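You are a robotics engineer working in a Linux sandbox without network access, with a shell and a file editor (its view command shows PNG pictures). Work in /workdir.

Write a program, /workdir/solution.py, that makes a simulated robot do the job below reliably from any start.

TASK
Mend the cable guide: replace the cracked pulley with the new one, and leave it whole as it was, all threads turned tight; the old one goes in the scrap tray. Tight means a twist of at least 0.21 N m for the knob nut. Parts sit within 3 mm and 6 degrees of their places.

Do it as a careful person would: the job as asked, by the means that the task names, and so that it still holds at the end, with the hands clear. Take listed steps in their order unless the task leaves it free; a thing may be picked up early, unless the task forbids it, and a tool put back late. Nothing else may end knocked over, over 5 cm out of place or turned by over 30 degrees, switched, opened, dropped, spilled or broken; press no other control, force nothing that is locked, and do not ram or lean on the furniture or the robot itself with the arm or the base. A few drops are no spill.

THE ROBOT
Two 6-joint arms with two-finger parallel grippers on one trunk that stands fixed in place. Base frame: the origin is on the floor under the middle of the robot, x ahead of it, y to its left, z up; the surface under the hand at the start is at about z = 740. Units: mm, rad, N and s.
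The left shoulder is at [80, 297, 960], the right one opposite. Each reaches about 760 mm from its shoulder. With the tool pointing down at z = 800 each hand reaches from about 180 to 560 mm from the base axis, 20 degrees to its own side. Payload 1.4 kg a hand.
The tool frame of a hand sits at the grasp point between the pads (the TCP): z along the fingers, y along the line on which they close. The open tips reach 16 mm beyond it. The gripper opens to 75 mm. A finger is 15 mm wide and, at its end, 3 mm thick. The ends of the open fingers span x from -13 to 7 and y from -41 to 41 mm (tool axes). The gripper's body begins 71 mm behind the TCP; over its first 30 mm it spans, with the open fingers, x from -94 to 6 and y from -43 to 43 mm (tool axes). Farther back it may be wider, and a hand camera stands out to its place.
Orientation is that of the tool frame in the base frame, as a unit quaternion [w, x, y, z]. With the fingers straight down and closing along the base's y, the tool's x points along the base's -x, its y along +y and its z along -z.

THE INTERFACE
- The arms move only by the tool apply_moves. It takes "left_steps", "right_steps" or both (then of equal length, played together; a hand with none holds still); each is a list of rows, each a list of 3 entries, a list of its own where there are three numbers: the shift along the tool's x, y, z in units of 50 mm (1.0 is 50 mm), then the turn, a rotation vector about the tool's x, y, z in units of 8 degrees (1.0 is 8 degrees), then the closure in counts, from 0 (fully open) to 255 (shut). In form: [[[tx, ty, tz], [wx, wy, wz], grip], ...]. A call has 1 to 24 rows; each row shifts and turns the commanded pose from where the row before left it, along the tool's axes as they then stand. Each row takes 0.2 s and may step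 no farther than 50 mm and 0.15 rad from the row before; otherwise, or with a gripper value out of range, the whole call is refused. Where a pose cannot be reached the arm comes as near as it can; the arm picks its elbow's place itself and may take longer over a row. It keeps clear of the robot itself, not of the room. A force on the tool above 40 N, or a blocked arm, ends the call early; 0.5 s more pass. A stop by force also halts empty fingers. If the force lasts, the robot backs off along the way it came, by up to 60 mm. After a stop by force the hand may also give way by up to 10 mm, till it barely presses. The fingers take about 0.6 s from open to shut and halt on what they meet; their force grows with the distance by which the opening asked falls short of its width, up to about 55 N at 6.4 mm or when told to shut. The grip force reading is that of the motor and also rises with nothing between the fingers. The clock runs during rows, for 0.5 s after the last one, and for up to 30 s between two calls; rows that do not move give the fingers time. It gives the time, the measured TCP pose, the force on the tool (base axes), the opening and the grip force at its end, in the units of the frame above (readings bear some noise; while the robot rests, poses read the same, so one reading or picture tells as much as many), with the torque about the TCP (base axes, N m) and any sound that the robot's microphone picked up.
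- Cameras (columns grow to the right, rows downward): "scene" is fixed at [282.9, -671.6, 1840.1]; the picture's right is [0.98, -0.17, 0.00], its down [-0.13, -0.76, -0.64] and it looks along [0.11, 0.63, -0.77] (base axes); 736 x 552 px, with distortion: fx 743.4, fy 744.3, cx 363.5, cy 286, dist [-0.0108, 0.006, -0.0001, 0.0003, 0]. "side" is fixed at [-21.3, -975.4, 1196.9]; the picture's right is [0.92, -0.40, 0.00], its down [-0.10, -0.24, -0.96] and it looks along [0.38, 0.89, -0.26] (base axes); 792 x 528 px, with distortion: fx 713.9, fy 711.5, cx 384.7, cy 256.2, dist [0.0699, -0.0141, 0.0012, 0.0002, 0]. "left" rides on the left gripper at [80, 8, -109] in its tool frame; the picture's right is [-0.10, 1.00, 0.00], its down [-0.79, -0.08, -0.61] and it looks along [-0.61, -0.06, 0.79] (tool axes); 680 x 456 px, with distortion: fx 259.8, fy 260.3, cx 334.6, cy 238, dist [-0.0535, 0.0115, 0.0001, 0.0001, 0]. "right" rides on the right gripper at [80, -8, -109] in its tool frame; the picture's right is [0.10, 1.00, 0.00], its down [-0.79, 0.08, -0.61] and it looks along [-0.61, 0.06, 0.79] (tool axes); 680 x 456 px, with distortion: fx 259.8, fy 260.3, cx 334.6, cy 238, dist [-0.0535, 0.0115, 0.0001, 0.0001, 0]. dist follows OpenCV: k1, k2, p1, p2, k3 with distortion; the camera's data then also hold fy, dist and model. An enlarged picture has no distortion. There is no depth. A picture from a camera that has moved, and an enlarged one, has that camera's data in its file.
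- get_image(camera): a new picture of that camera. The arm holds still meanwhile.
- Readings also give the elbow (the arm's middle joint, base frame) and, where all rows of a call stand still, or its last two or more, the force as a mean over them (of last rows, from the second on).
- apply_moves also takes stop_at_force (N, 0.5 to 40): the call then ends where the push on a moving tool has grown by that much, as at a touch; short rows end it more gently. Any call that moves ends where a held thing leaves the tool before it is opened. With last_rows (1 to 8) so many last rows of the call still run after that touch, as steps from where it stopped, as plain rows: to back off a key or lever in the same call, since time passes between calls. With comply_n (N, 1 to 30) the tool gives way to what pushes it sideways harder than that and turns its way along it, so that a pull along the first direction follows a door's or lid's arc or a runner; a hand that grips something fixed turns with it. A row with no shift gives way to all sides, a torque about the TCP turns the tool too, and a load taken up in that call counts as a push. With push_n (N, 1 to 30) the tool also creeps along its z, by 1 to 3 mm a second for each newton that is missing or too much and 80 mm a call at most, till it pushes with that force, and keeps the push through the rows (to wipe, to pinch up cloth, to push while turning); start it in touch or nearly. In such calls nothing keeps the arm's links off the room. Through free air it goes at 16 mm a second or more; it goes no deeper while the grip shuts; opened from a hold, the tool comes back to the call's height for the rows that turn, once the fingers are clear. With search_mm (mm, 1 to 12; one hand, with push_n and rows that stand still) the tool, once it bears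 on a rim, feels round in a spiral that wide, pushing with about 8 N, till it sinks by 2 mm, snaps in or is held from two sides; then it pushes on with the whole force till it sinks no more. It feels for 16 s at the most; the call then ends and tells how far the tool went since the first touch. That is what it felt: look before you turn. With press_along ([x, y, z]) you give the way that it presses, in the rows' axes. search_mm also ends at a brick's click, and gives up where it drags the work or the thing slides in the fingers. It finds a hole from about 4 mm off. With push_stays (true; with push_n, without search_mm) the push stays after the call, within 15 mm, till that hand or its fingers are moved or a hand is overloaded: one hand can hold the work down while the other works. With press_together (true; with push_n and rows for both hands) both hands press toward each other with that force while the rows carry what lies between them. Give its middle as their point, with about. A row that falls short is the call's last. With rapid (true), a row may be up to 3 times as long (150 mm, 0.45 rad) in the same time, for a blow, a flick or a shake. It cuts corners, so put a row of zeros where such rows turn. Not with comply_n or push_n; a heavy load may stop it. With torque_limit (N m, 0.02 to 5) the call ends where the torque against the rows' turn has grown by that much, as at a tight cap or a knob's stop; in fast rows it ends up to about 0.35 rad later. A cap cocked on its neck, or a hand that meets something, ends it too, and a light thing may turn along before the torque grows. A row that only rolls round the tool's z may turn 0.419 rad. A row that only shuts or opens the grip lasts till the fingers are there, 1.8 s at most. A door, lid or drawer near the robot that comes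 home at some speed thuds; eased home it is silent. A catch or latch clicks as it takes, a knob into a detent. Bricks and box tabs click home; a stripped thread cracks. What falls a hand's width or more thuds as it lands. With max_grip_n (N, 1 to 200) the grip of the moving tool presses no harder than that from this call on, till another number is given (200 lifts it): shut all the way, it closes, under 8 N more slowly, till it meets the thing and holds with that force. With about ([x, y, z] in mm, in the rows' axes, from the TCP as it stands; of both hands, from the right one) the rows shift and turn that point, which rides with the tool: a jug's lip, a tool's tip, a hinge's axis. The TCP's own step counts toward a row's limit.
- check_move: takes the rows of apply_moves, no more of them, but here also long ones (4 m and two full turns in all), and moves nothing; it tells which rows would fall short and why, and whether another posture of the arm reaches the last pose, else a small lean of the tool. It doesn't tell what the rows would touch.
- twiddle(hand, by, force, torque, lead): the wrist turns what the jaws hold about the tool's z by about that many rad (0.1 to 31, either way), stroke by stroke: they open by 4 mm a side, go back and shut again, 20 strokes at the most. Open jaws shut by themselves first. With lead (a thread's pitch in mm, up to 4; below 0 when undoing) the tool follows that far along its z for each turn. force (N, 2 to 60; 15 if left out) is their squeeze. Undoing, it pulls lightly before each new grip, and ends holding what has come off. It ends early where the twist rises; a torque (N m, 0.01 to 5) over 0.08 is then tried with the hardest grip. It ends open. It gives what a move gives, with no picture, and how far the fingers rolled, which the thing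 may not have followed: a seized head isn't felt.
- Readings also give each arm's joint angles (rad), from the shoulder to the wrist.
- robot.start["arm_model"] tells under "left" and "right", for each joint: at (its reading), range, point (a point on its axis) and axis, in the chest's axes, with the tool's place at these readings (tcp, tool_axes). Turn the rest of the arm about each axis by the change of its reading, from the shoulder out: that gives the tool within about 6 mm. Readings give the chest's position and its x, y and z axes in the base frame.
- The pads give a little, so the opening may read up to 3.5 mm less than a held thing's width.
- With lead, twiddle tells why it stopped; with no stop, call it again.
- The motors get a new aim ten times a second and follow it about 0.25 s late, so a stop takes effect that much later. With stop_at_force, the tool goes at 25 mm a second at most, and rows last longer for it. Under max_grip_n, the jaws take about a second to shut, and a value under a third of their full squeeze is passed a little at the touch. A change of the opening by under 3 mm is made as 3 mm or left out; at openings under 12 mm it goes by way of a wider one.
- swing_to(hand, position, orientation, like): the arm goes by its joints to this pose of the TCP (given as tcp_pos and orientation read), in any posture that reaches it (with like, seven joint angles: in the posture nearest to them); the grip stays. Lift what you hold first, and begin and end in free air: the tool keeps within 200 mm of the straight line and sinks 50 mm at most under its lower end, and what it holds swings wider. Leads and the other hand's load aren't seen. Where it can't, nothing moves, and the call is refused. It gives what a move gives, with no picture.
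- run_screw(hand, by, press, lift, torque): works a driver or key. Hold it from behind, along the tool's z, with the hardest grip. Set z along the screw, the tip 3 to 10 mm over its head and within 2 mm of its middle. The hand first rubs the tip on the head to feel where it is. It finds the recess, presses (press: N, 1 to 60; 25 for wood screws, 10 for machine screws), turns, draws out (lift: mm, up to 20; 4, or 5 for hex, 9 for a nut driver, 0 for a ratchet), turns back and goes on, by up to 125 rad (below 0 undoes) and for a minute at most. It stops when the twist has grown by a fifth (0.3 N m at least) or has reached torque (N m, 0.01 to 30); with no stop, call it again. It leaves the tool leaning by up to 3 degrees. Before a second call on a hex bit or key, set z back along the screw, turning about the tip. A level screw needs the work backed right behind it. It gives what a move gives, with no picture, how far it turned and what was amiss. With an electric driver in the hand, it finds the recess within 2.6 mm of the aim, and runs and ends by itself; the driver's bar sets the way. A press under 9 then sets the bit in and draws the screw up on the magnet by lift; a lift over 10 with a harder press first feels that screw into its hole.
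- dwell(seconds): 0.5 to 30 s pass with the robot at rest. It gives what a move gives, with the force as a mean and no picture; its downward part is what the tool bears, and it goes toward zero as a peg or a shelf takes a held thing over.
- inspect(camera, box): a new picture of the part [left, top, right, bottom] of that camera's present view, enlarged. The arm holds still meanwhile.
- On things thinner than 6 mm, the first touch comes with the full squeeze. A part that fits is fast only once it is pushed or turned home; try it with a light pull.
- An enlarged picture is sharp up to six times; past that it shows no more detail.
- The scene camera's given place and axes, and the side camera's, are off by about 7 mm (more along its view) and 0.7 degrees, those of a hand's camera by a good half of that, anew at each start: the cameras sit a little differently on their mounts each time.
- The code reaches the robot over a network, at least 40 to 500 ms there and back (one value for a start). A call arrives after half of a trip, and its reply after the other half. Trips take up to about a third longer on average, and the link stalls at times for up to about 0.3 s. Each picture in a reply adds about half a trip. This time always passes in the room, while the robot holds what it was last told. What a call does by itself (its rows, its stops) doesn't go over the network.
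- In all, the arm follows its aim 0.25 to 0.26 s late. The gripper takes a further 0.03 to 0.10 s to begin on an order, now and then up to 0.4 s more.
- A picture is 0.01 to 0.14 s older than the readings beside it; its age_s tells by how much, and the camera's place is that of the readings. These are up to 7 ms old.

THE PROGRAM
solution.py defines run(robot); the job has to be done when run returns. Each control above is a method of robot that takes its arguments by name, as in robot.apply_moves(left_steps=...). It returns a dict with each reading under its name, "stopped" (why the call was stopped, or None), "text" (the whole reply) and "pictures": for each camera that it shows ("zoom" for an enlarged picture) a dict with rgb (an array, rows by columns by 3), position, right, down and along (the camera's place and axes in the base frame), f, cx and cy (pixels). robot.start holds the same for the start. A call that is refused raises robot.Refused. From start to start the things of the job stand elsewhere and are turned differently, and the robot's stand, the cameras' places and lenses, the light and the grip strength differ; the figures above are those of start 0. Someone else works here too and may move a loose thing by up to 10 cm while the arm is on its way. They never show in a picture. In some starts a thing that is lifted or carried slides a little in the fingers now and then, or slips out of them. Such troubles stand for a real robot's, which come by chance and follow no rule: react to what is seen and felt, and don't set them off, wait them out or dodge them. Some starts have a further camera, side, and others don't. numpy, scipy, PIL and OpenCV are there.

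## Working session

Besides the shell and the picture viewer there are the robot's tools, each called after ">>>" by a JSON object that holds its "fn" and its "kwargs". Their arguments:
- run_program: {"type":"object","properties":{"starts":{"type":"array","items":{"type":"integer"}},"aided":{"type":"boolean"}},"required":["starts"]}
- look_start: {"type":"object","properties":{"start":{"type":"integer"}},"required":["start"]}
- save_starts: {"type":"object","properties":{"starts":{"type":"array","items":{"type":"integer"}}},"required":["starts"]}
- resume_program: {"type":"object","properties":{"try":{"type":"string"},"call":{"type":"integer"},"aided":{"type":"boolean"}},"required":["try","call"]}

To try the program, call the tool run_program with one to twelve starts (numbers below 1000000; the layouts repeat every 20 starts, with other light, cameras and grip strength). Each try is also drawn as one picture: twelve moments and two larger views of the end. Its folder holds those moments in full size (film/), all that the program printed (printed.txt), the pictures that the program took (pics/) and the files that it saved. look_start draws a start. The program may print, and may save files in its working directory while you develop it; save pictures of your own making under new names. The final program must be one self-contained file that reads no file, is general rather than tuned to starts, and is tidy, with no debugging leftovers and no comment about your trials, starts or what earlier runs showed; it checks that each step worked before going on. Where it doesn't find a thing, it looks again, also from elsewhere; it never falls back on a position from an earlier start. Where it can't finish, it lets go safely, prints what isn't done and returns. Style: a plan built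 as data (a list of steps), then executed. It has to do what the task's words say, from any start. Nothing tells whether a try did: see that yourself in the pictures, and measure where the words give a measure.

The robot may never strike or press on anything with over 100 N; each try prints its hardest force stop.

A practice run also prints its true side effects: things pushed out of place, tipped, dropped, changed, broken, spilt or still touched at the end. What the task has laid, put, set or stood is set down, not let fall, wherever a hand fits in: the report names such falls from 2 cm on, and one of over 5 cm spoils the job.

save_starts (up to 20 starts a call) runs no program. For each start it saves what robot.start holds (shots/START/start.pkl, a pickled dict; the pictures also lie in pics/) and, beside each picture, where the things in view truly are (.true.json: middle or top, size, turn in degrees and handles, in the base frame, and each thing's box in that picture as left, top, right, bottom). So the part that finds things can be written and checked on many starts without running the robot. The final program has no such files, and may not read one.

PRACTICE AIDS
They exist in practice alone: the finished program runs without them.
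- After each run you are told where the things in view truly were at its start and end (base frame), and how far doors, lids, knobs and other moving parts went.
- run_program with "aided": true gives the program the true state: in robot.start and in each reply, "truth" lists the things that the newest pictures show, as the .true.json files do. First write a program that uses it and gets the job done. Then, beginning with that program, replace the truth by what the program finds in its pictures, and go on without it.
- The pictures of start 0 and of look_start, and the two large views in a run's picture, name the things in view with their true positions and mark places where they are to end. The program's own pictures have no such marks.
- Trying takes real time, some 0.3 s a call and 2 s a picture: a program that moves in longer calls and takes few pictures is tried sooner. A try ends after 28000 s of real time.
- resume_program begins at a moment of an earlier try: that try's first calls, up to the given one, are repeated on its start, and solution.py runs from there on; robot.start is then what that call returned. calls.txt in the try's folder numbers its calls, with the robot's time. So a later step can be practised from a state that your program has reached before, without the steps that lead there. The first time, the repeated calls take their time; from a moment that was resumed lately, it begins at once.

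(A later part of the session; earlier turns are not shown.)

```bash
cd /workdir/dev; cat job.py
```

```text
from cell import *  # DEV

# ---------------------------------------------------------------- the job

PITCH = 1.25  # the studs' thread, mm a turn
THREAD = 7.5  # how far a nut runs on it
CARRY_N, TURN_N, SPIN_N, HARDEST_N = 40, 25, 12, 200  # grips
TIGHT_NM = 0.50  # the wrist's reading for a tight nut: up to 0.16 N m of it is the wrist's own friction
ATTEMPTS = 6
PROBES = ((0, 0), (0, 0), (1, 0), (-1, 0), (0, 1), (0, -1), (2, 0), (-2, 0))  # where a peg is felt for (mm)
STATIONS = ((10, 290), (10, -290), (-40, 0), (-90, 150), (-90, -150), (60, 150), (60, -150),
            (-70, 400), (-70, -400), (80, 400), (80, -400))  # the places searched round, in the guide's axes


class Missing(Trouble):
    """A part is not where it was thought to be."""

    def __init__(self, part):
        super().__init__(f"the {part.name} is not where it was")
        self.part = part


class Astray(Trouble):
    """A camera does not find the guide where it should."""


class Job(Bench):
    """The steps that the plan is made of."""

    # ------------------------------------------------------------ moving

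    def unload(self, arm):
        """Takes note that the hand's load now rests below it."""
        part, arm.load = arm.load, None
        place = arm.pose @ part.grasp
        part.pose, part.grasp = flat(*place[:2, 3], BOARD_Z, yaw_of(place)), None
        return part

    def travel(self, arm, target):
        """Goes to a pose: over the top of everything, but no higher than need be with a load."""
        way = gap_between(arm.pose, target)
        if norm(way[:2]) < 12 and norm(way[3:]) < 15 * DEG:
            return arm.glide(target, speed=50)
        if not arm.load:
            start, end = aloft(arm.pose), aloft(target)
            return arm.glide(start, *arm.sweep(start, end), target, speed=130)
        path = [arm.pose, *arm.sweep(arm.pose, target, 15, 0.11)]
        heights = np.array([self.headroom(arm, hand) for hand in path])
        heights[[0, -1]] = np.maximum(heights[[0, -1]], (arm.pose[2, 3], target[2, 3]))
        stages = np.abs(np.subtract.outer(*[np.arange(len(path))] * 2))
        heights = (heights - 14 * np.maximum(stages - 0.5, 0)).max(1)
        note('  carry', (heights - BOARD_Z).round())  # DBG
        arm.glide(*(raised(hand, z - hand[2, 3]) for hand, z in zip(path, heights)), target, speed=105)

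    def rest(self, arm):
        if not arm.resting:
            self.travel(arm, pose((250, 340 if arm.side == "left" else -340, 1000), downward(0, LEAN)))
            arm.resting = True

    def engage(self, arm):
        """Clears the way for an arm and makes sure that it knows where it is."""
        self.rest(self.other(arm))
        arm.resting = False
        if not arm.calibrated:
            self.calibrate(arm)

    def vantage(self, arm, place, height, aside=0.0, lean=LEAN):
        """Takes the hand to where its camera looks down on a place."""
        bearing = arm.bearing(place[:3, 3])
        for back in (20, -15, 45, 70, -50, *range(95, 300, 25)):
            hand = flat(*place[:2, 3], BOARD_Z, bearing + aside) @ pose((-back, 0, 0)) @ hand_over(height, 0, lean)
            if arm.room(hand, 75) > 0.15 and self.is_clear(hand):
                return self.travel(arm, hand)
        raise Trouble(f"the {arm.side} arm cannot look at {np.round(place[:2, 3])}")

    def is_clear(self, hand):
        return self.guide is None or FIXTURES.distance(apply(inv(self.guide) @ hand, hand_hull(75))).min() > 15

    def calibrate(self, arm):
        """Finds the camera's mount, then the guide, and fits the arm's model to it from a few sides."""
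        first = not any(each.calibrated for each in self.arms)
        self.vantage(arm, self.guide, 150)
        if arm.mount is arm.nominal_mount:
            self.find_mount(arm)
        fit = self.see_frame(arm, 45)
        if fit is None:
            raise Astray(f"the {arm.side} camera does not find the guide")
        if first:
            self.set_guide(arm.eye @ fit.pose)
        arm.correct(self.guide, fit)
        for aside in (0.7, -0.7):
            self.vantage(arm, self.guide, 110, aside)
            self.look(arm)
        arm.calibrated = True

    def look_for_sure(self, arm):
        if not self.look(arm):
            raise Astray(f"the {arm.side} camera does not find the guide")

    # ------------------------------------------------------------ searching

    def guide_sightings(self):
        """Places where the guide seems to be: by what was last seen, then as the hands look about."""
        if self.guide is None:
            yield from self.sight_guide([View(picture) for picture in self.robot.start["pictures"].values()])[:2]
        else:
            yield self.guide
        for y in (100, -100, 300, -300):
            place = flat(380, y, BOARD_Z)
            arm = self.nearest_arm(place)
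            self.rest(self.other(arm))
            arm.resting = False
            self.vantage(arm, place, 200, lean=0)
            yield from self.sight_guide([arm.picture()])[:1]

    def lookouts(self, last):
        """Takes a camera over one part of the bench after another, from where a thing last was."""
        places = [self.guide @ pose((x, y, 0)) for x, y in STATIONS]
        if last is not None:
            places = [last] + sorted(places, key=lambda place: apart(place, last))
        for place in places:
            arm = self.nearest_arm(place)
            self.engage(arm)
            try:
                self.vantage(arm, place, 160, lean=0)
            except Trouble:
                self.back_off()
                continue
            self.look(arm)
            yield arm, place

    def search_tray(self):
        if not any(self.sight_tray(arm, place, 150) for arm, place in self.lookouts(self.tray)):
            raise Trouble("the scrap tray cannot be found")

    def search(self, part):
        """Finds a part anywhere: on its peg if it was lost there, or loose on the bench."""
        last, part.pose, part.seated = part.pose, None, False
        if last is not None and apart(last, self.guide @ part.seat) < 15 and self.on_peg(part) is not None:
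            return
        for arm, station in self.lookouts(last):
            for place in self.sight(arm, part, station, 150):
                if self.confirm(part, place):
                    return
        part.pose = last
        raise Trouble(f"the {part.name} cannot be found")

    def confirm(self, part, place):
        """Looks closely whether a part is at a place."""
        arm = self.nearest_arm(place)
        self.engage(arm)
        for aside in (0.0, 0.8):
            self.vantage(arm, place, 85, aside)
            self.look(arm)
            part.pose = place
            if self.locate(arm, part, 30):
                return True
            part.pose = None
        return False

    def on_peg(self, part):
        """How high over its seat a part sits on its peg, or None."""
        arm, seat = self.fitter(part), self.guide @ part.seat
        self.engage(arm)
        self.vantage(arm, seat, 85)
        self.look_for_sure(arm)
        height = self.gauge(arm, part, np.arange(0, part.kind.peg - part.seat[2, 3], 4.0))
        part.seated = height is not None
        return height

    # ------------------------------------------------------------ handling

    def needed(self, hand, arm, part):
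        if hand is None:
            raise Trouble(f"the {arm.side} hand cannot get at the {part.name}")
        return hand

    def pick(self, arm, part):
        """Takes a part from where it rests and lifts it clear."""
        kind = part.kind
        self.engage(arm)
        arm.grip(kind.width + 18)
        for height in (50, kind.height + 4):
            self.travel(arm, raised(self.needed(self.grasp_for(arm, part), arm, part), height))
            if part.seated:
                self.look_for_sure(arm)
            else:
                self.look(arm)
                if not self.locate(arm, part):
                    raise Missing(part)
        hand = self.needed(self.grasp_for(arm, part), arm, part)
        arm.glide(raised(hand, kind.height + 2), speed=40)
        arm.glide(hand, speed=20)
        arm.settle(hand, 1.0, 0.8, DEG)
        miss = gap_between(arm.pose, hand)
        note('  at grasp', miss[:3].round(1))  # DBG
        if norm(miss[:2]) > 7 or abs(miss[2]) > kind.height / 2:
            raise Trouble(f"the fingers do not get round the {part.name}")
        self.clamp(arm, part, CARRY_N)
        self.lift(arm, part)

    @staticmethod
    def clamp(arm, part, force):
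        """Shuts the fingers on a part."""
        for _ in range(2):
            arm.grip(0, max_grip_n=force)
            if -5 < arm.gap - part.kind.width < 4:
                return
            note('  clamp', arm.gap)  # DBG
        raise Trouble(f"the fingers do not close on the {part.name}")

    def lift(self, arm, part):
        """Lifts the part that is between the fingers clear of everything."""
        part.grasp = inv(arm.pose) @ part.pose
        part.grasp[1, 3] = 0
        arm.load, part.pose, part.seated = part, None, False
        arm.glide(raised(arm.pose, max(self.headroom(arm, arm.pose) - arm.pose[2, 3], 10)), speed=20, learn=False)
        self.see_load(arm)

    def put(self, arm, place):
        """Sets the load down at a place and draws the hand back."""
        part = arm.load
        self.travel(arm, raised(self.needed(self.release_for(arm, place), arm, part), 18))
        if apart(place, self.guide) < 200:
            self.look(arm)
        self.see_load(arm)
        hand = self.squared(arm, place) @ inv(part.grasp)
        arm.glide(raised(hand, 7), speed=40)
        arm.glide(raised(hand, -2), speed=15, learn=False)
        note('  set down', gap_between(arm.pose, hand)[:3].round(1))  # DBG
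        self.let_go(arm)
        arm.glide(raised(arm.pose, 45), speed=60)
        part.pose[2, 3] = place[2, 3]
        if not self.locate(arm, part):
            raise Missing(part)

    def let_go(self, arm):
        arm.grip(self.unload(arm).kind.width + 16)

    def put_by(self, arm, taker):
        """Sets the load down on the board, where the taker can get it again."""
        part = arm.load
        for place in self.free_spots(arm, taker):
            if self.release_for(arm, place, True) is not None and self.grasp_for(taker, part, place, True) is not None:
                return self.put(arm, place)
        raise Trouble(f"there is no room to set the {part.name} down")

    def take(self, arm, part):
        """Gets a part into a hand, by way of the other hand if that has the easier reach."""
        other = self.other(arm)
        if part.pose is not None and self.grasp_for(other, part) is not None:
            far = arm.distance(part.pose[:3, 3]) > max(EASY_REACH + 20, other.distance(part.pose[:3, 3]))
            if far or self.grasp_for(arm, part, spare=True) is None:
                self.pick(other, part)
        if other.load is part:
            self.put_by(other, arm)
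        if arm.load is not part:
            self.pick(arm, part)

    def held_squarely(self, arm):
        """Whether the load is seen to sit in the fingers as it should for being fitted."""
        part = arm.load
        if not self.see_load(arm):
            return False
        tips = apply(inv(part.grasp), (1.5, 0, 16))
        lean = tilt_of(inv(part.grasp) @ pose(axes=downward()))
        note('  held', tips.round(1), round(lean / DEG, 1))  # DBG
        return norm(tips[:2]) < 6 and -1.5 < tips[2] - part.kind.tip < 4 and lean < 24 * DEG

    def fitter(self, part):
        """The arm that works at a part's seat."""
        return self.nearest_arm(self.guide @ part.seat)

    def line_up(self, arm, top):
        """Hangs the load just over a pose, so that a dip will land it there."""
        part = arm.load
        angle = (0.4 if part.kind is BAR else 3.0) * DEG
        hanging = False
        for _ in range(6):
            if hanging:
                arm.steer(part.grasp, top, angle)
            else:
                arm.glide(raised(top, 4) @ inv(part.grasp), speed=15)
            self.look(arm)
            miss = arm.landing(part.grasp, top)[0]
            height = self.height_over(arm, top)
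            note('  align', miss[:2].round(1), 'h %.1f' % height, (miss[3:] / DEG).round(1))  # DBG
            hanging = 0.8 < height < 9 and norm(miss[3:5]) < 1.8 * DEG
            if hanging and norm(miss[:2]) < 0.6 and abs(miss[5]) < angle:
                return

    @staticmethod
    def height_over(arm, place):
        """How high the load hangs over a pose."""
        return (arm.pose @ arm.load.grasp - place)[2, 3]

    def goes_on(self, arm, top):
        """Dips the load and pushes it straight on; tells whether all of it has passed the top of its peg."""
        part = arm.load
        for depth in (4, 6):
            arm.dip(self.height_over(arm, top) + depth, learn=False)
            note('  dipped', gap_between(arm.pose @ part.grasp, top)[:3].round(1), arm.force)  # DBG
            if self.height_over(arm, top) < -1:
                break
        arm.glide(raised(top, -8) @ inv(part.grasp), speed=10, learn=False)
        self.see_load(arm)
        note('  pushed', gap_between(arm.pose @ part.grasp, top)[:3].round(1), arm.force)  # DBG
        return apply(arm.pose @ part.grasp, on_plane(part.kind.outline[0]))[:, 2].max() < top[2, 3] - 2

    def push_home(self, arm, seat):
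        for depth in (1.5, 5, 9):
            arm.glide(raised(self.squared(arm, seat), -depth) @ inv(arm.load.grasp), speed=12, learn=False)
            note('  down', gap_between(arm.pose @ arm.load.grasp, seat)[:3].round(1), arm.force)  # DBG
            if self.height_over(arm, seat) < 2.5:
                return

    def slide_on(self, arm, bottom):
        """Lowers the load over its peg until it is a height above its seat."""
        part = arm.load
        seat, entry = self.guide @ part.seat, part.kind.peg - part.seat[2, 3]
        hand = self.needed(self.release_for(arm, raised(seat, bottom)), arm, part)
        self.travel(arm, raised(hand, entry - bottom + 12))
        self.look_for_sure(arm)
        for ahead, aside in PROBES:
            if not self.see_load(arm):
                raise Trouble(f"the {part.name} is not seen in the fingers")
            nudge = rot(UP * heading_of(arm.pose)) @ (ahead, aside, 0)
            top = self.squared(arm, shifted(seat, nudge + UP * entry))
            self.line_up(arm, top)
            if self.goes_on(arm, top):
                return self.push_home(arm, raised(seat, bottom))
            arm.glide(raised(arm.pose, 6 - self.height_over(arm, top)), speed=12, learn=False)
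        raise Trouble(f"the {part.name} does not go onto its peg")

    # ------------------------------------------------------------ nuts

    def stroke_ends(self, arm, nut):
        """The headings between which the hand can turn a nut and lift it off, the lower first."""
        bearing = arm.bearing((self.guide @ nut.seat)[:3, 3])
        ends = [bearing, bearing]
        for end, way in enumerate((-1, 1)):
            for heading in bearing + way * np.arange(10, 101, 10) * DEG:
                hand = self.over_nut(nut, THREAD, heading)
                if arm.room(hand, 50) < 0.12 or arm.room(aloft(hand), 50) < 0.02:
                    break
                ends[end] = heading
        if ends[1] - ends[0] < 35 * DEG:
            raise Trouble(f"the {arm.side} hand has no room to turn the {nut.name}")
        return ends

    def over_nut(self, nut, rise, heading):
        return pose((self.guide @ nut.seat)[:3, 3]) @ hand_over(NUT.tip + rise, heading)

    def round_nut(self, nut, rises, headings):
        """Poses that turn the hand about a nut's stud, from one rise and heading to another."""
        count = int(abs(headings[1] - headings[0]) / 0.3) + 1
        stages = zip(*(np.linspace(*ends, count + 1)[1:] for ends in (rises, headings)))
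        return [self.over_nut(nut, *stage) for stage in stages]

    def turn(self, arm, nut, rises, headings, spin=1.6):
        arm.glide(*self.round_nut(nut, rises, headings), spin=spin, rapid=spin > 0.7, learn=False)

    def turn_back(self, arm, nut, rise, headings):
        """Takes the open hand back for a new stroke, with the fingertips well over the bar."""
        over = rise + 8 * (rise < 4)
        if over > rise:
            arm.glide(self.over_nut(nut, over, headings[0]), speed=30)
        arm.glide(*self.round_nut(nut, (over, over), headings), self.over_nut(nut, rise, headings[1]),
                  speed=30, spin=1.6, rapid=True)

    def reach_nut(self, arm, nut, heading):
        """Brings the open fingers down round a nut on its stud; gives the nut's rise."""
        self.engage(arm)
        arm.grip(50)
        self.travel(arm, self.over_nut(nut, 40, heading))
        self.look_for_sure(arm)
        rise = self.gauge(arm, nut, (0, THREAD / 2, THREAD))
        if rise is None:
            raise Missing(nut)
        arm.glide(self.over_nut(nut, rise, heading), speed=40)
        self.look(arm)
        return rise

    def grip_nut(self, arm, nut, rise, heading, force):
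        arm.settle(self.over_nut(nut, rise, heading), 1.5, 1.5, 2 * DEG, tries=2)
        self.clamp(arm, nut, force)

    def comes_off(self, arm, nut):
        """Pulls lightly on the gripped nut; tells whether it slides up its stud."""
        self.clamp(arm, nut, CARRY_N)
        start = arm.pose
        arm.glide(raised(start, 7), speed=10, learn=False)
        note('  pull', gap_between(arm.pose, raised(start, 7))[:3].round(1), arm.force, truth_of(arm, nut, self.guide))  # DBG
        pulled = arm.pose[2, 3] - start[2, 3]
        if self.look(arm) and (self.gauge(arm, nut, (THREAD, THREAD + 3, THREAD + 6)) or 0) > THREAD + 1.5:
            return True
        arm.glide(raised(arm.pose, -pulled), speed=10, learn=False)
        return False

    def pull_tight(self, arm, nut, rise, heading, last):
        """Turns the gripped nut on in small steps, feeling the twist; tells whether it came tight."""
        twists = [0.3]
        while heading > last + DEG:
            step = min(np.interp(twists[-1], (0.2, 0.3), (14, 4)) * DEG, heading - last)
            self.turn(arm, nut, (rise, rise), (heading, heading - step), spin=0.5)
            heading -= step
            twists.append(float(-arm.torque @ arm.pose[:3, 2]))
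            note('  twist %.0f %.2f' % (heading / DEG, twists[-1]), arm.gap, arm.force, truth_of(arm, nut, self.guide))  # DBG
            if twists[-1] > TIGHT_NM and twists[-2] > TIGHT_NM - 0.15:
                return True
        return False

    # ------------------------------------------------------------ steps

    def find_guide(self):
        """Finds the guide and measures an arm against it."""
        for arm in self.arms:
            arm.calibrated = False
        for place in self.guide_sightings():
            self.set_guide(place)
            try:
                return self.engage(self.nearest_arm(place))
            except Trouble:
                continue
        raise Trouble("the guide cannot be found")

    def find(self, name):
        self.search(self.parts[name])

    def unscrew(self, name):
        """Turns a nut off its thread and lifts it from the stud."""
        nut = self.parts[name]
        arm = self.fitter(nut)
        if arm.load is nut or not nut.seated:
            return
        first, last = self.stroke_ends(arm, nut)
        lead = PITCH * (last - first) / (2 * math.pi)
        run = self.reach_nut(arm, nut, first)
        for stroke in range(int(2 * THREAD / lead) + 2):
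            rise, risen = min(run, THREAD), min(run + lead, THREAD + 0.5)
            self.grip_nut(arm, nut, rise, first, HARDEST_N if run < lead else TURN_N)
            self.turn(arm, nut, (rise, risen), (first, last))
            run += lead
            note('  stroke', stroke, 'run %.1f' % run, arm.gap, arm.torque, truth_of(arm, nut, self.guide))  # DBG
            if run > THREAD + 0.7 and self.comes_off(arm, nut):
                return self.lift(arm, nut)
            arm.grip(50)
            self.turn_back(arm, nut, risen, (last, first))
            if stroke % 3 == 2:
                self.look(arm)
                seen = self.gauge(arm, nut, (risen,))
                if seen is not None and seen < THREAD - 1:
                    run = seen
        raise Trouble(f"the {name} does not come off")

    def set_aside(self, name):
        """Takes a part off the guide and sets it down beside it."""
        part = self.parts[name]
        arm = self.fitter(part)
        self.take(arm, part)
        self.put_by(arm, arm)

    def scrap(self, name):
        """Lays a part in the scrap tray."""
        part = self.parts[name]
        if self.is_scrapped(part):
            return
        arm = self.nearest_arm(self.tray)
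        self.take(arm, part)
        for _ in range(2):
            self.travel(arm, raised(self.needed(self.release_for(arm, raised(self.tray, 4)), arm, part), 41))
            if not self.sight_tray(arm, self.tray, 110):
                self.search_tray()
        self.put(arm, raised(self.tray, 4))
        if not self.is_scrapped(part):
            raise Trouble(f"the {name} is not in the tray")

    def mount(self, name):
        """Slides a part onto its peg."""
        part = self.parts[name]
        arm = self.fitter(part)
        bottom = THREAD if part.kind is NUT else 0.0
        if arm.load is not part and part.seated:
            height = self.on_peg(part)
            if height is None:
                raise Missing(part)
            if height < bottom + 1.5:
                return
        self.take(arm, part)
        if not self.held_squarely(arm):
            self.put_by(arm, arm)
            self.pick(arm, part)
        self.slide_on(arm, bottom)
        self.let_go(arm)
        part.seated, part.pose = True, raised(self.guide @ part.seat, bottom)
        arm.glide(raised(arm.pose, 30), speed=40)
        self.look(arm)
        height = self.gauge(arm, part, (bottom, bottom + 4))
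        if height is None or height > bottom + 1.5:
            raise Trouble(f"the {name} is not on its seat")

    def tighten(self, name):
        """Runs a nut down its thread with a light grip, then pulls it tight."""
        nut = self.parts[name]
        arm = self.fitter(nut)
        if not nut.seated:
            self.mount(name)
        last, first = self.stroke_ends(arm, nut)
        lead = PITCH * (first - last) / (2 * math.pi)
        rise = self.reach_nut(arm, nut, first)
        for stroke in range(int(2 * THREAD / lead) + 4):
            tight = False
            if rise > lead + 0.7:
                self.grip_nut(arm, nut, rise, first, SPIN_N)
                self.turn(arm, nut, (rise, rise - lead - 0.5), (first, last))
            else:
                self.grip_nut(arm, nut, rise, first, HARDEST_N)
                tight = self.pull_tight(arm, nut, max(rise - lead, 0), first, last)
            note('  stroke', stroke, 'rise %.1f' % rise, arm.gap, arm.torque, truth_of(arm, nut, self.guide))  # DBG
            rise = max(rise - lead, 0)
            arm.grip(50)
            if tight:
                break
            self.turn_back(arm, nut, rise, (last, first))
            if stroke % 3 == 2 or rise < 3 * lead:
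                self.look(arm)
                rise = self.gauge(arm, nut, (rise, min(rise + 2.5, THREAD))) or rise
        else:
            raise Trouble(f"the {name} does not come tight")
        arm.glide(raised(arm.pose, 30), speed=40)
        self.look(arm)
        rise = self.gauge(arm, nut, (0, THREAD / 2, THREAD))
        if rise is None or rise > 1.5:
            raise Trouble(f"the {name} binds before it is down on the bar")

    def withdraw(self):
        for arm in self.arms:
            self.rest(arm)

    # ------------------------------------------------------------ running the plan

    def back_off(self):
        """Takes the working hand straight up, open unless it still carries something."""
        for arm in self.arms:
            if arm.load:
                arm.grip(0, max_grip_n=CARRY_N)
            if arm.emptied:
                self.unload(arm).lost = True
            if not arm.resting:
                if not arm.load:
                    arm.grip(min(max(arm.gap + 16, 50), 75))
                arm.glide(aloft(arm.pose), speed=40, learn=False)
                arm.renew_aim()

    def recover(self, trouble):
        """Backs off and finds again whatever has been lost."""
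        if isinstance(trouble, Missing):
            trouble.part.lost = True
        self.back_off()
        if isinstance(trouble, Astray):
            self.find_guide()
        for part in self.parts.values():
            if part.lost:
                self.search(part)
                part.lost = False

    def attempt(self, step):
        """Does a step, beginning it anew after trouble; tells whether it is done."""
        action, *names = step
        trouble = None
        for _ in range(ATTEMPTS):
            try:
                if trouble:
                    self.recover(trouble)
                getattr(self, action)(*names)
                return True
            except (Trouble, self.robot.Refused) as error:
                print(f"{' '.join(step)}: {error}")
                note('  TROUBLE', error)  # DBG
                trouble = error
        return False

    def empty_hands(self):
        """Sets down whatever is held: on a free spot, or else on what lies under it."""
        self.back_off()
        for arm in self.arms:
            if arm.load:
                try:
                    self.put_by(arm, arm)
                except Trouble:
                    self.lower_load(arm)

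    def lower_load(self, arm):
        if arm.load:
            with suppress(Stopped):
                arm.glide(raised(arm.pose, BOARD_Z - (arm.pose @ arm.load.grasp)[2, 3]), speed=20, stop_at_force=15)
            self.let_go(arm)
        self.back_off()


PLAN = [
    ("find_guide",),
    ("find", "new pulley"),
    ("search_tray",),
    ("unscrew", "left nut"),
    ("set_aside", "left nut"),
    ("unscrew", "right nut"),
    ("set_aside", "right nut"),
    ("set_aside", "cover bar"),
    ("set_aside", "collar"),
    ("scrap", "cracked pulley"),
    ("mount", "new pulley"),
    ("mount", "collar"),
    ("mount", "cover bar"),
    ("mount", "left nut"),
    ("tighten", "left nut"),
    ("mount", "right nut"),
    ("tighten", "right nut"),
    ("withdraw",),
]


def run(robot):
    job = Job(robot)
    for index, step in enumerate(PLAN):
        if not job.attempt(step):
            job.attempt(("empty_hands",))
            job.attempt(("withdraw",))
            print("Not done:", "; ".join(" ".join(step) for step in PLAN[index:]))
            return
    print("The guide is mended and the cracked pulley is in the scrap tray.")
```

```bash
cd /workdir/dev; cat devmain.py dbg.py mk.sh build.py ed.py chaos.py e6.py e5.py ov.py lags.py t7.py; ls ../runs | tail -30; ls ../runs/020_start1
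```

```text
import pickle,time,os,json,traceback
np.set_printoptions(precision=2,suppress=True,linewidth=200)
class Proxy:
    def __init__(s,r): s.r=r; s.start=r.start; s.Refused=r.Refused; s.n=0; s.last=r.start; s._tray=None
    def __getattr__(s,n):
        def f(**k):
            s.n+=1; o=getattr(s.r,n)(**k); s.last=o
            if o.get('stopped'): note('  !!',n,o['stopped'])
            if n=='apply_moves':
                with open('texts.txt','a') as ft: print('==',s.n,{a:(b if not a.endswith('steps') else len(b)) for a,b in k.items()},o.get('text'),file=ft)
            for l in o.get('text','').splitlines():
                if any(w in l.lower() for w in('sound','thud','crack ','cracks','click','heard')): note('  ##',l[:200])
            for th in o.get('truth') or []:
                if th['name']=='scrap tray' and 'centre' in th:
                    if getattr(s,'_tray',None)!=th['centre']: note('  (tray)',th['centre'],th['yaw'])
                    s._tray=th['centre']
            return o
        return f
PROXY=None; RECORDS=[]; LOG=None
def note(*a):
    if LOG: print('%4d %4.0f'%(PROXY.n,PROXY.last.get('time_s',0)),*a,file=LOG,flush=True)
def shape_name(sh):
    if isinstance(sh,Fingers): return sh.gap
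    for k,v in dict(FRAME=FRAME,TRAY=TRAY,FIXTURES=FIXTURES,BODY=BODY,NUT=NUT.shape,BAR=BAR.shape,COLLAR=COLLAR.shape,PULLEY=PULLEY.shape).items():
        if v is sh: return k
def record(tag,view,shape,fit,covers):
    if LOG:
        with open('records.pkl','ab') as f: pickle.dump(dict(n=PROXY.n,tag=tag,shape=shape_name(shape),pose=fit.pose,score=fit.score,count=fit.count,covers=[(shape_name(s),T) for s,T in covers],view=view.pose,truth=PROXY.last.get('truth')),f)
def truth_of(arm,part,G):
    T=PROXY.last.get('truth') or []
    c=(G@part.seat)[:3,3]; key='nut' if 'nut' in part.name else part.name
    L=[t for t in T if key in t['name'] and 'centre' in t]
    if not L: return ''
    t=min(L,key=lambda t:norm(np.array(t['centre'])-c)); f=[t for t in T if 'frame' in t['name']]
    return '%s %s %s'%(t['centre'],t['yaw'],t['tilt'])+(' F %s %s'%(f[0]['centre'],f[0]['tilt']) if f else '')
class Pk(pickle.Pickler):
    def persistent_id(s,o):
        if o is PROXY: return ('proxy',)
        if isinstance(o,type) and globals().get(o.__name__) is o and o.__name__ in('Job','Arm','Chain','View','Part'): return ('g',o.__name__)
        for k in('NUT','BAR','COLLAR','PULLEY'):
            if o is globals()[k]: return ('g',k)
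class Up(pickle.Unpickler):
    def persistent_load(s,p): return PROXY if p[0]=='proxy' else globals()[p[1]]
def key_of(r): return '%.2f'%r['time_s']+str(np.round(r['left_tcp_pos'],0))+str(np.round(r['right_tcp_pos'],0))
def run(robot):
    global PROXY,LOG
    import glob
    PROXY=Proxy(robot); LOG=open('log.txt','w'); t0=time.time()
    cfg=json.load(open('/workdir/dev/cfg.json'))
    if cfg.get('exec'): exec(open(cfg['exec']).read(),globals())
    if robot.start['time_s']>1:
        here=np.r_[robot.start['left_tcp_pos'],robot.start['right_tcp_pos']]
        best=min(((norm(np.array(json.load(open(f))[0])-here),f) for pat in cfg['states'] for f in glob.glob('/workdir/runs/'+pat+'.json')))
        job,first,PROXY.n=Up(open(best[1][:-5]+'.pkl','rb')).load(); note('resumed',best)
        first=cfg.get('first',first)
    else: job,first=Job(PROXY),0
    def save(i):
        Pk(open('state%02d.pkl'%i,'wb')).dump((job,i,PROXY.n))
        json.dump([[*map(float,np.r_[job.arms[0].nominal.forward(job.arms[0].motors)[0][:3,3],job.arms[1].nominal.forward(job.arms[1].motors)[0][:3,3]])],PROXY.n],open('state%02d.json'%i,'w'))
    try:
        for i in range(first,min(len(PLAN),cfg.get('stop',99))):
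            save(i)
            note('STEP',i,*PLAN[i],'wall %.0f'%(time.time()-t0))
            if not job.attempt(PLAN[i]):
                note('GIVE UP'); print('FAILED',PLAN[i]); job.attempt(('empty_hands',)); job.attempt(('withdraw',)); break
        save(i+1); note('END')
    except Exception as e:
        note(traceback.format_exc()); print('FAILED',PLAN[i],repr(e))
    print('wall %.0f'%(time.time()-t0))
import json,sys,glob,pickle,os
sys.path.insert(0,'/workdir/dev')
from vision import *
from mont import mont
np.set_printoptions(precision=2,suppress=True,linewidth=200)
def loadpic(f):
    j=json.load(open(f[:-4]+'.json')); j['rgb']=cv2.imread(f)[:,:,::-1]; return j
def overlay(view,items,s=2,col=[(0,0,255),(255,255,0),(255,0,255),(0,255,255),(255,0,0),(0,255,0)]):
    im=cv2.resize(view.rgb[:,:,::-1],None,fx=s,fy=s,interpolation=cv2.INTER_CUBIC)
    for i,(sh,T) in enumerate(items):
        p,px,ac,k=visible_edges(view,sh,T,[o for j,o in enumerate(items) if j!=i])
        for u in px: cv2.circle(im,tuple(np.rint(((u+0.5)*s-0.5)*16).astype(int).tolist()),16,col[i%6],-1,cv2.LINE_AA,4)
    return im
def rectify(view,T,z,x0,x1,y0,y1,res):
    xs=np.arange(x0,x1,res); ys=np.arange(y0,y1,res)
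    P=np.stack([*np.meshgrid(xs,ys,indexing='ij'),np.full((len(xs),len(ys)),z)],-1)
    return view.sample(view.project(apply(T,P)))
cd /workdir && python3 dev/build.py geom vision shapes arm cell job devmain && python3 -c "import solution"
import sys,re
args=sys.argv[1:]; final='--final' in args; args=[a for a in args if a!='--final']
out=''
for f in args:
    t=open(f'/workdir/dev/{f}.py').read()
    t=''.join(l for l in t.splitlines(True) if '# DEV' not in l and not(final and '# DBG' in l))
    out+=t.strip('\n')+'\n\n\n'
open('/workdir/solution.py','w').write(out.rstrip('\n')+'\n')
def sub(f,a,b):
    t=open(f).read(); assert t.count(a)==1,(f,a,t.count(a))
    open(f,'w').write(t.replace(a,b))
def cut(f,start,end,new=''):
    t=open(f).read(); i=t.index(start); j=t.index(end,i) if end else len(t); open(f,'w').write(t[:i]+new+t[j:])
import random as _r
_rng=_r.Random(str(PROXY.start['left_tcp_pos'])+str(CH.get('seed',0))+str(PROXY.start['pictures']['scene']['rgb'].sum()))
_follow=Arm.follow
_count={}
def _chaos(self,path,learn=True,**o):
    p=self.load
    if p is not None and len(path)>=5 and sys._getframe(2).f_code.co_name=='travel':
        key='nut' if p.kind is NUT else p.name
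        if _rng.random()<CH['p'].get(key,0) and _count.get(key,0)<CH.get('most',{}).get(key,99):
            _count[key]=_count.get(key,0)+1
            k=_rng.randrange(1,len(path)); _follow(self,path[:k],False,**o)
            g=(inv(JOB.guide)@self.pose@p.grasp)[:3,3].round()
            self.grip(p.kind.width+14); self.grip(0)
            T=[]
            for cam in('scene',self.side): T+=PROXY.get_image(camera=cam).get('truth') or []
            c=[t['centre'] for t in T if 'frame' in t['name']]
            L={str((np.array(t['centre'])-(c[0][0],c[0][1],753)).round().tolist())+' tilt %s'%t['tilt'] for t in T if key in t['name'] and 'centre' in t and c}
            note('DROP',p.name,'from',g,'->',*L)
            raise Stopped('chaos')
    return _follow(self,path,learn,**o)
Arm.follow=_chaos
_init=Job.__init__
def _i(self,r):
    global JOB; JOB=self; _init(self,r)
Job.__init__=_i
import sys
_mode=int(PROXY.start['pictures']['scene']['rgb'].sum())%2
if _mode:
    CH={'p':{'nut':0.5}}
    PLAN=[("find_guide",),("search_tray",),("unscrew","left nut")]+[("set_aside","left nut"),("mount","left nut"),("unscrew","left nut")]*5
else:
    CH={'p':{'cover bar':.45,'collar':.5,'cracked pulley':.4,'new pulley':.4},'most':{'cover bar':3,'collar':3,'cracked pulley':2,'new pulley':2}}
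    PLAN=PLAN[:13]
note('MODE',_mode)
exec(open('/workdir/dev/chaos.py').read(),globals())
import re
def rows_for(arm,poses):
    last=arm.nominal.forward(arm.aim)[0]; rows=[]
    for T in poses:
        r=inv(last)@T; rows.append([(r[:3,3]/50).round(6).tolist(),(rotvec(r[:3,:3])/(8*DEG)).round(6).tolist(),arm.closure]); last=T
    return rows
def expM(self):
    out=[]; n=0
    for arm,gap in ((self.arms[1],70),(self.arms[0],40)):
        self.engage_only(arm); arm.grip(gap); sg=1 if arm.side=='left' else -1
        for y in (-60,60,180,300,450):
            for roll in (-110,-90,-45,0,45,90,110):
                for lean,z in ((11,1),(11,40),(11,100),(-10,1),(30,1),(0,160)):
                    if gap==40 and (lean,z) not in((11,1),(11,100)): continue
                    h=arm.bearing(np.array([250,sg*y,0]))+roll*DEG
                    P=[flat(x,sg*y,BOARD_Z,h)@hand_over(z,0,lean*DEG) for x in range(340,129,-10)]
                    top=raised(P[0],100); mid=arm.sweep(arm.pose,top,1000,10)[0]
                    r=self.robot.check_move(**{arm.side+'_steps':rows_for(arm,[between(arm.pose,top,.5),top]+P)})
                    t=r['text']; n+=1
                    if n<4: note(t, list(r.keys()))
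                    out.append((arm.side,gap,sg*y,roll,lean,z,h,t))
    pickle.dump(out,open('map.pkl','wb'))
Job.expM=expM
PLAN=[('expM',)]

def eo(self,arm):
    self.rest(self.other(arm)); arm.resting=False; self.rest(arm); arm.resting=False
Job.engage_only=eo
# usage: ov.py run_dir n1 n2 ...  -> overlay montage in pics/a.png
import sys; sys.path.insert(0,'/workdir/dev')
from dbg import *
import shapes as S
def shp(n):
    if not isinstance(n,str): return Fingers(n)
    o=getattr(S,n); return o.shape if isinstance(o,S.Kind) else o
def records(d):
    R=[]
    with open(f'{d}/records.pkl','rb') as f:
        try:
            while 1: R.append(pickle.load(f))
        except EOFError: pass
    return R
def picfile(d,n,_c={}):
    if d not in _c:
        fs=sorted(glob.glob(f'{d}/pics/*_zoom.png'),key=lambda f:int(os.path.basename(f).split('_')[0]))
        ns=[int(l.split()[0]) for l in open(f'{d}/calls.txt') if l.split()[-1:]==['inspect']]
        _c[d]=dict(zip(ns[::-1],fs[::-1]))
    return _c[d][n]
if __name__=='__main__':
    ims=[]
    for n in sys.argv[1:]:
        if '_' in n: d='/workdir/runs/'+n; R=records(d); continue
        r=[r for r in R if r['n']==int(n)][0]
        v=View(loadpic(picfile(d,r['n'])))
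        im=overlay(v,[(shp(r['shape']),r['pose'])]+[(shp(s),T) for s,T in r['covers'] if s not in('FIXTURES','SHOULDERS')],s=1,col=[(0,0,255)]+[(255,255,0)]*5)
        im=cv2.resize(im,(680,456)); cv2.putText(im,'%s %s %.2f %d'%(n,r['tag'],r['score'],r['count']),(5,18),0,.6,(0,255,255),2); ims.append(im)
    c=3 if len(ims)>4 else 2
    while len(ims)%c: ims.append(ims[0]*0)
    cv2.imwrite('/workdir/pics/a.png',np.vstack([np.hstack(ims[i:i+c]) for i in range(0,len(ims),c)]))
import sys,glob; sys.path.insert(0,'/workdir')
import solution as S, numpy as np
class D: pass
S.PROXY=D()
import __main__
class U(S.Up):
    def find_class(s,m,n):
        try: return super().find_class(m,n)
        except Exception: return getattr(S,n)
def load(f): return U(open(f,'rb')).load()[0]
if __name__=='__main__':
  for p in sys.argv[1:]:
    for f in sorted(glob.glob('/workdir/runs/'+p+'.pkl')):
        j=load(f); print(f[14:],*[(a.side[0],(a.lag_middle*1e3).round().astype(int).tolist(),(a.lag_half*1e3).round().astype(int).tolist()) for a in j.arms])
# offline planning check
import sys,pickle,json,time; sys.path.insert(0,'/workdir')
from solution import *
class R: Refused=Exception
for s in range(20):
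    r=R(); r.start=pickle.load(open(f'/workdir/shots/{s}/start.pkl','rb'))
    tr={t['name']:t for t in json.load(open(f'/workdir/shots/{s}/pics/000_scene.true.json'))['things']}
    j=Job(r); c=tr['guide frame']['centre']; j.set_guide(flat(*c)); j.tray=j.guide@pose((40,-280,0)); t0=time.time(); 
    P=j.parts; o=[]
    if 'new pulley' in tr:
        n=tr['new pulley']['centre']; P['new pulley'].pose=flat(n[0],n[1],n[2]-9)
    else: P['new pulley'].pose=j.guide@flat(0,300,0)
    def d(a,h): return 'NONE' if h is None else '%s%d/%d:%.2f'%(a.side[0],heading_of(h)/DEG,round(math.asin(np.hypot(h[0,2],h[1,2]))/DEG),a.model.inverse(h)[2])
    def by(a,tk,p,h):
        a.q=a.model.inverse(h); p.grasp=inv(h)@p.pose; a.load=p; p.pose=None
        wish=p.spot if p.kind is not PULLEY and p.kind is not COLLAR else p.spot*(1,np.sign(p.spot[1])*(1 if tk.side=='left' else -1))
        for place in j.free_spots(a,tk):
            h2=j.release_for(a,place,True); h3=None if h2 is None else j.grasp_for(tk,p,place,True)
            if h3 is not None: break
        else: o.append('NOSPOT')
        a.q=a.model.rest.copy(); p.pose=place; a.load=None; o.append('>%s%s'%((inv(j.guide)@place)[:2,3].round().astype(int),d(tk,h3)))
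        return h3
    for nme in ['left nut','right nut']:
        p=P[nme]; a=j.fitter(p); e=j.stroke_ends(a,p); o.append('| nut %s %d'%(a.side[0],(e[1]-e[0])/DEG)); p.pose=raised(p.pose,8); by(a,a,p,j.over_nut(p,8,e[1]))
    for nme in ['cover bar','collar']:
        p=P[nme]; a=j.fitter(p); h=j.grasp_for(a,p); o.append('| '+nme[:3]+' '+d(a,h))
        if h is not None: by(a,a,p,h)
    p=P['cracked pulley']; a=j.nearest_arm(j.tray); h=j.grasp_for(a,p,spare=True); o.append('| old '+d(a,h))
    if h is None or a.distance(p.pose[:3,3])>max(510,j.other(a).distance(p.pose[:3,3])): b=j.other(a); h=j.grasp_for(b,p); o.append(d(b,h)); h=by(b,a,p,h)
    p.grasp=inv(h)@p.pose; a.load=p; p.pose=None; o.append(d(a,j.release_for(a,raised(j.tray,4)))); a.load=None
    p=P['new pulley']; a=j.nearest_arm(p.pose); h=j.grasp_for(a,p); o.append('| new '+d(a,h))
    if h is not None:
        b=j.fitter(p)
        if b is not a or math.asin(np.hypot(h[0,2],h[1,2]))>24*DEG: h=by(a,b,p,h)
    o.append('| on')
    for nme in ['new pulley','collar','cover bar','left nut','right nut']:
        p=P[nme]; b=j.fitter(p); h=j.grasp_for(b,p); p.grasp=inv(h)@p.pose; b.load=p; p.pose=None; o.append(d(b,j.release_for(b,raised(j.guide@p.seat,8*(p.kind is NUT))))); b.load=None; p.pose=j.guide@p.seat
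    print(s,int(c[0]),int(c[1]),*o,'%.0fs'%(time.time()-t0),flush=True)
020_start7
020_start8
021_start18
022_start1
023_start1
024_start1
025_start20
025_start21
025_start24
025_start25
025_start26
025_start27
025_start29
025_start32
025_start34
025_start35
025_start37
025_start39
026_start40
026_start41
026_start42
026_start43
026_start44
026_start45
026_start46
026_start47
026_start48
026_start49
026_start50
026_start55
calls.txt
film
film.png
log.txt
pics
printed.txt
records.pkl
solution.py
state00.json
state00.pkl
state01.json
state01.pkl
state02.json
state02.pkl
state03.json
state03.pkl
state04.json
state04.pkl
state05.json
state05.pkl
state06.json
state06.pkl
state07.json
state07.pkl
state08.json
state08.pkl
state09.json
state09.pkl
state10.json
state10.pkl
state11.json
state11.pkl
```

```bash
cd /workdir/runs; for d in 026_*; do echo == $d; grep -E "MODE|DROP|TROUBLE|GIVE|END|Traceback" $d/log.txt | grep -v "TROUBLE chaos" | cut -c1-190 | head -24; done
```

```text
== 026_start40
   0    0 MODE 1
 106    0 DROP left nut from [ 6. 86. 76.] -> [22.0, 172.0, 12.0] tilt 44 [23.0, 177.0, 12.0] tilt 44 [0.0, -56.0, 54.0] tilt 0
 186  377   TROUBLE stopped in row 10 (left hand): the held thing left the tool; the commanded pose is now the measured one
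 198  401   TROUBLE stopped in row 11 (left hand): the held thing left the tool; the commanded pose is now the measured one
 226    0 DROP left nut from [ 3. 93. 71.] -> [1.0, -56.0, 54.0] tilt 0 [-14.0, 149.0, 8.0] tilt 180
 256    0 DROP left nut from [-16. 151.  17.] -> [-20.0, 151.0, 8.0] tilt 180 [1.0, -56.0, 54.0] tilt 0
 285    0 DROP left nut from [ -1. 139.  12.] -> [1.0, 139.0, 8.0] tilt 180 [1.0, -56.0, 54.0] tilt 0
 356    0 DROP left nut from [ 10. 135.  27.] -> [1.0, -56.0, 54.0] tilt 0 [9.0, 134.0, 8.0] tilt 180
 421    0   TROUBLE the left nut is not on its seat
 427    0   TROUBLE the left nut is not where it was
 496  905   TROUBLE the left hand cannot get at the left nut
 500  910   TROUBLE the left hand cannot get at the left nut
 504  917   TROUBLE the left hand cannot get at the left nut
 504  917 GIVE UP
 508  922 END
== 026_start41
   0    0 MODE 1
 131    0 DROP left nut from [  7. 108.  59.] -> [0.0, -56.0, 54.0] tilt 0 [6.0, 107.0, 8.0] tilt 0
 164    0 DROP left nut from [ 2. 75. 81.] -> [6.0, 125.0, 8.0] tilt 180 [0.0, -56.0, 54.0] tilt 0
 240    0   TROUBLE the left nut is not on its seat
 246    0   TROUBLE the left nut is not where it was
 264    0   TROUBLE the right arm cannot look at [143. -83.]
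 333  616   TROUBLE the right hand cannot get at the left nut
 333  616 GIVE UP
 337  623 END
== 026_start42
   0    0 MODE 1
 123    0 DROP left nut from [-2. 55. 76.] -> [0.0, -56.0, 54.0] tilt 0 [-68.0, 68.0, 8.0] tilt 180
 153    0 DROP left nut from [ 1. 55. 78.] -> [0.0, -56.0, 54.0] tilt 0 [106.0, 12.0, 8.0] tilt 5
 173    0   TROUBLE the left nut is not where it was
 183  382   TROUBLE the left hand cannot get at the left nut
 187  389   TROUBLE the left hand cannot get at the left nut
 191  395   TROUBLE the left hand cannot get at the left nut
 191  395 GIVE UP
 195  403 END
== 026_start43
   0    0 MODE 1
 134    0 DROP left nut from [  8. 134.  28.] -> [8.0, 132.0, 8.0] tilt 0 [0.0, -56.0, 54.0] tilt 0
 163    0 DROP left nut from [ 2. 79. 77.] -> [-33.0, 150.0, 12.0] tilt 44 [0.0, -56.0, 54.0] tilt 0
 251  456   TROUBLE the left hand cannot get at the left nut
 255  462   TROUBLE the left hand cannot get at the left nut
 259  467   TROUBLE the left hand cannot get at the left nut
 263  473   TROUBLE the left hand cannot get at the left nut
 263  473 GIVE UP
 267  478 END
== 026_start44
   0    0 MODE 0
 238    0 DROP collar from [-3.  3. 59.] -> [-73.0, 37.0, 9.0] tilt 154
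 399    0 END
== 026_start45
   0    0 MODE 1
 106    0 DROP left nut from [ 3. 78. 77.] -> [13.0, 155.0, 8.0] tilt 180 [0.0, -56.0, 54.0] tilt 0
 156    0 DROP left nut from [ 2. 83. 79.] -> [0.0, -56.0, 54.0] tilt 0 [9.0, 161.0, 8.0] tilt 180
 230    0   TROUBLE the left nut is not on its seat
 236    0   TROUBLE the left nut is not where it was
 317  569   TROUBLE the left hand cannot get at the left nut
 321  575   TROUBLE the left hand cannot get at the left nut
 325  581   TROUBLE the left hand cannot get at the left nut
 325  581 GIVE UP
 329  586 END
== 026_start46
   0    0 MODE 0
 209  454   TROUBLE stopped in row 8 (right hand): the held thing left the tool; the commanded pose is now the measured one
 255    0 DROP collar from [-22. -57.  77.] -> [-26.0, -56.0, 13.0] tilt 0
 351    0   TROUBLE the collar cannot be found
 447    0   TROUBLE the collar cannot be found
 543    0   TROUBLE the collar cannot be found
 638    0   TROUBLE the collar cannot be found
 733    0   TROUBLE the collar cannot be found
 733    0 GIVE UP
 737 1355 END
== 026_start47
   0    0 MODE 0
 224    0 DROP collar from [-21.  56.  78.] -> [-41.0, 55.0, 13.0] tilt 5
 251    0 DROP collar from [-41.  68.  24.] -> [-50.0, 76.0, 8.0] tilt 20
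 376    0   TROUBLE the cover bar is not where it was
 408    0 DROP cover bar from [-53. -44.  55.] -> [-70.0, -40.0, 4.0] tilt 0
 431  913   TROUBLE the fingers do not get round the cover bar
 446  936   TROUBLE the fingers do not get round the cover bar
 461  959   TROUBLE the fingers do not get round the cover bar
 476  982   TROUBLE the fingers do not get round the cover bar
 476  982 GIVE UP
 480  993 END
== 026_start48
   0    0 MODE 1
 129    0 DROP left nut from [  3. 108.  56.] -> [2.0, 108.0, 8.0] tilt 0 [0.0, -56.0, 54.0] tilt 0
 160    0 DROP left nut from [  1. 110.  26.] -> [0.0, -56.0, 54.0] tilt 0 [-5.0, 112.0, 8.0] tilt 0
 189    0 DROP left nut from [ 0. 56. 76.] -> [1.0, 56.0, 62.0] tilt 0 [0.0, -56.0, 54.0] tilt 0
 208  474   TROUBLE stopped in row 13 (left hand): the held thing left the tool; the commanded pose is now the measured one
 220  503   TROUBLE stopped in row 9 (left hand): the held thing left the tool; the commanded pose is now the measured one
 234  535   TROUBLE stopped in row 10 (left hand): the held thing left the tool; the commanded pose is now the measured one
 259    0 DROP left nut from [-3. 57. 77.] -> [-48.0, 97.0, 8.0] tilt 180 [1.0, -56.0, 54.0] tilt 0
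 339    0 DROP left nut from [  4. 123.  43.] -> [1.0, -56.0, 54.0] tilt 0 [6.0, 120.0, 8.0] tilt 180
 393    0 DROP left nut from [ 1. 76. 75.] -> [1.0, -56.0, 54.0] tilt 0 [4.0, 151.0, 8.0] tilt 180
 446    0 DROP left nut from [ 3. 68. 77.] -> [1.0, -56.0, 54.0] tilt 0 [91.0, 297.0, 12.0] tilt 44
 519 1114   TROUBLE the left hand cannot get at the left nut
 523 1121   TROUBLE the left hand cannot get at the left nut
 527 1128   TROUBLE the left hand cannot get at the left nut
 527 1128 GIVE UP
 531 1135 END
== 026_start49
   0    0 MODE 1
 102    0 DROP left nut from [  7. 121.  14.] -> [8.0, 118.0, 8.0] tilt 0 [0.0, -56.0, 54.0] tilt 0
 167  348   TROUBLE stopped in row 10 (left hand): the held thing left the tool; the commanded pose is now the measured one
 180  374   TROUBLE stopped in row 9 (left hand): the held thing left the tool; the commanded pose is now the measured one
 192  400   TROUBLE stopped in row 10 (left hand): the held thing left the tool; the commanded pose is now the measured one
 205  426   TROUBLE stopped in row 9 (left hand): the held thing left the tool; the commanded pose is now the measured one
 228    0 DROP left nut from [ 3. 64. 76.] -> [32.0, 182.0, 8.0] tilt 180 [1.0, -56.0, 54.0] tilt 0
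 260    0 DROP left nut from [ 35. 183.  14.] -> [33.0, 182.0, 8.0] tilt 180 [1.0, -56.0, 54.0] tilt 0
 290    0 DROP left nut from [ 22. 159.  10.] -> [1.0, -56.0, 54.0] tilt 0 [31.0, 150.0, 8.0] tilt 180
 370    0 DROP left nut from [  4. 138.  29.] -> [3.0, 137.0, 8.0] tilt 180 [1.0, -56.0, 54.0] tilt 0
 439    0   TROUBLE the left nut is not on its seat
 622 1218   TROUBLE the left nut does not come off
 804 1625   TROUBLE the left nut does not come off
 986 2032   TROUBLE the left nut does not come off
1166 2436   TROUBLE the left nut does not come off
1173    0   TROUBLE the left nut is not where it was
1183    0   TROUBLE the left nut is not where it was
1183    0 GIVE UP
1188 2482 END
== 026_start50
   0    0 MODE 0
 230    0 DROP cover bar from [-32.   0.  73.] -> [-78.0, -4.0, 4.0] tilt 180
 254  534   TROUBLE the fingers do not get round the cover bar
 367    0 DROP new pulley from [16. 88. 79.] -> [16.0, 102.0, 15.0] tilt 13
 465    0 END
== 026_start55
   0    0 MODE 0
 298    0 DROP new pulley from [ 91. 292.  13.] -> [103.0, 292.0, 10.0] tilt 0
 372    0 DROP collar from [ -42. -112.   29.] -> [-42.0, -111.0, 5.0] tilt 0
 496    0 END
```

```bash
cd /workdir/runs; grep -l -E "slipped|left the tool" 0[01]*/log.txt 02[0-5]*/log.txt 2>/dev/null | while read f; do echo == $f; grep -n -E "slipped|left the tool|TROUBLE" $f | cut -c1-170 | head -5; done; ls -d */ | wc -l
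```

```text
== 012_start4/log.txt
87: 217  449   !! apply_moves stopped in row 6 (left hand): the held thing left the tool; the commanded pose is now the measured one
== 012_start9/log.txt
87: 230  559   !! apply_moves stopped in row 6 (left hand): the held thing left the tool; the commanded pose is now the measured one
== 014_start15/log.txt
27:  52  123   !! apply_moves stopped in row 14 (left hand): the held thing left the tool; the commanded pose is now the measured one
28:  52  123   TROUBLE the left arm was stopped: stopped in row 14 (left hand): the held thing left the tool; the commanded pose is now the measured one
42:  87  200   !! apply_moves stopped in row 14 (left hand): the held thing left the tool; the commanded pose is now the measured one
43:  87  200   TROUBLE the left arm was stopped: stopped in row 14 (left hand): the held thing left the tool; the commanded pose is now the measured one
53: 115  260   !! apply_moves stopped in row 13 (left hand): the held thing left the tool; the commanded pose is now the measured one
== 020_start11/log.txt
186: 369  762   !! apply_moves stopped in row 8 (right hand): the held thing left the tool; the commanded pose is now the measured one
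187: 369  762   TROUBLE stopped in row 8 (right hand): the held thing left the tool; the commanded pose is now the measured one
== 020_start16/log.txt
100: 215  461   !! apply_moves stopped in row 7 (right hand): the held thing left the tool; the commanded pose is now the measured one
101: 215  461   TROUBLE stopped in row 7 (right hand): the held thing left the tool; the commanded pose is now the measured one
== 025_start20/log.txt
109: 251  561   !! apply_moves stopped in row 10 (left hand): the held thing left the tool; the commanded pose is now the measured one
110: 251  561   TROUBLE stopped in row 10 (left hand): the held thing left the tool; the commanded pose is now the measured one
88
```

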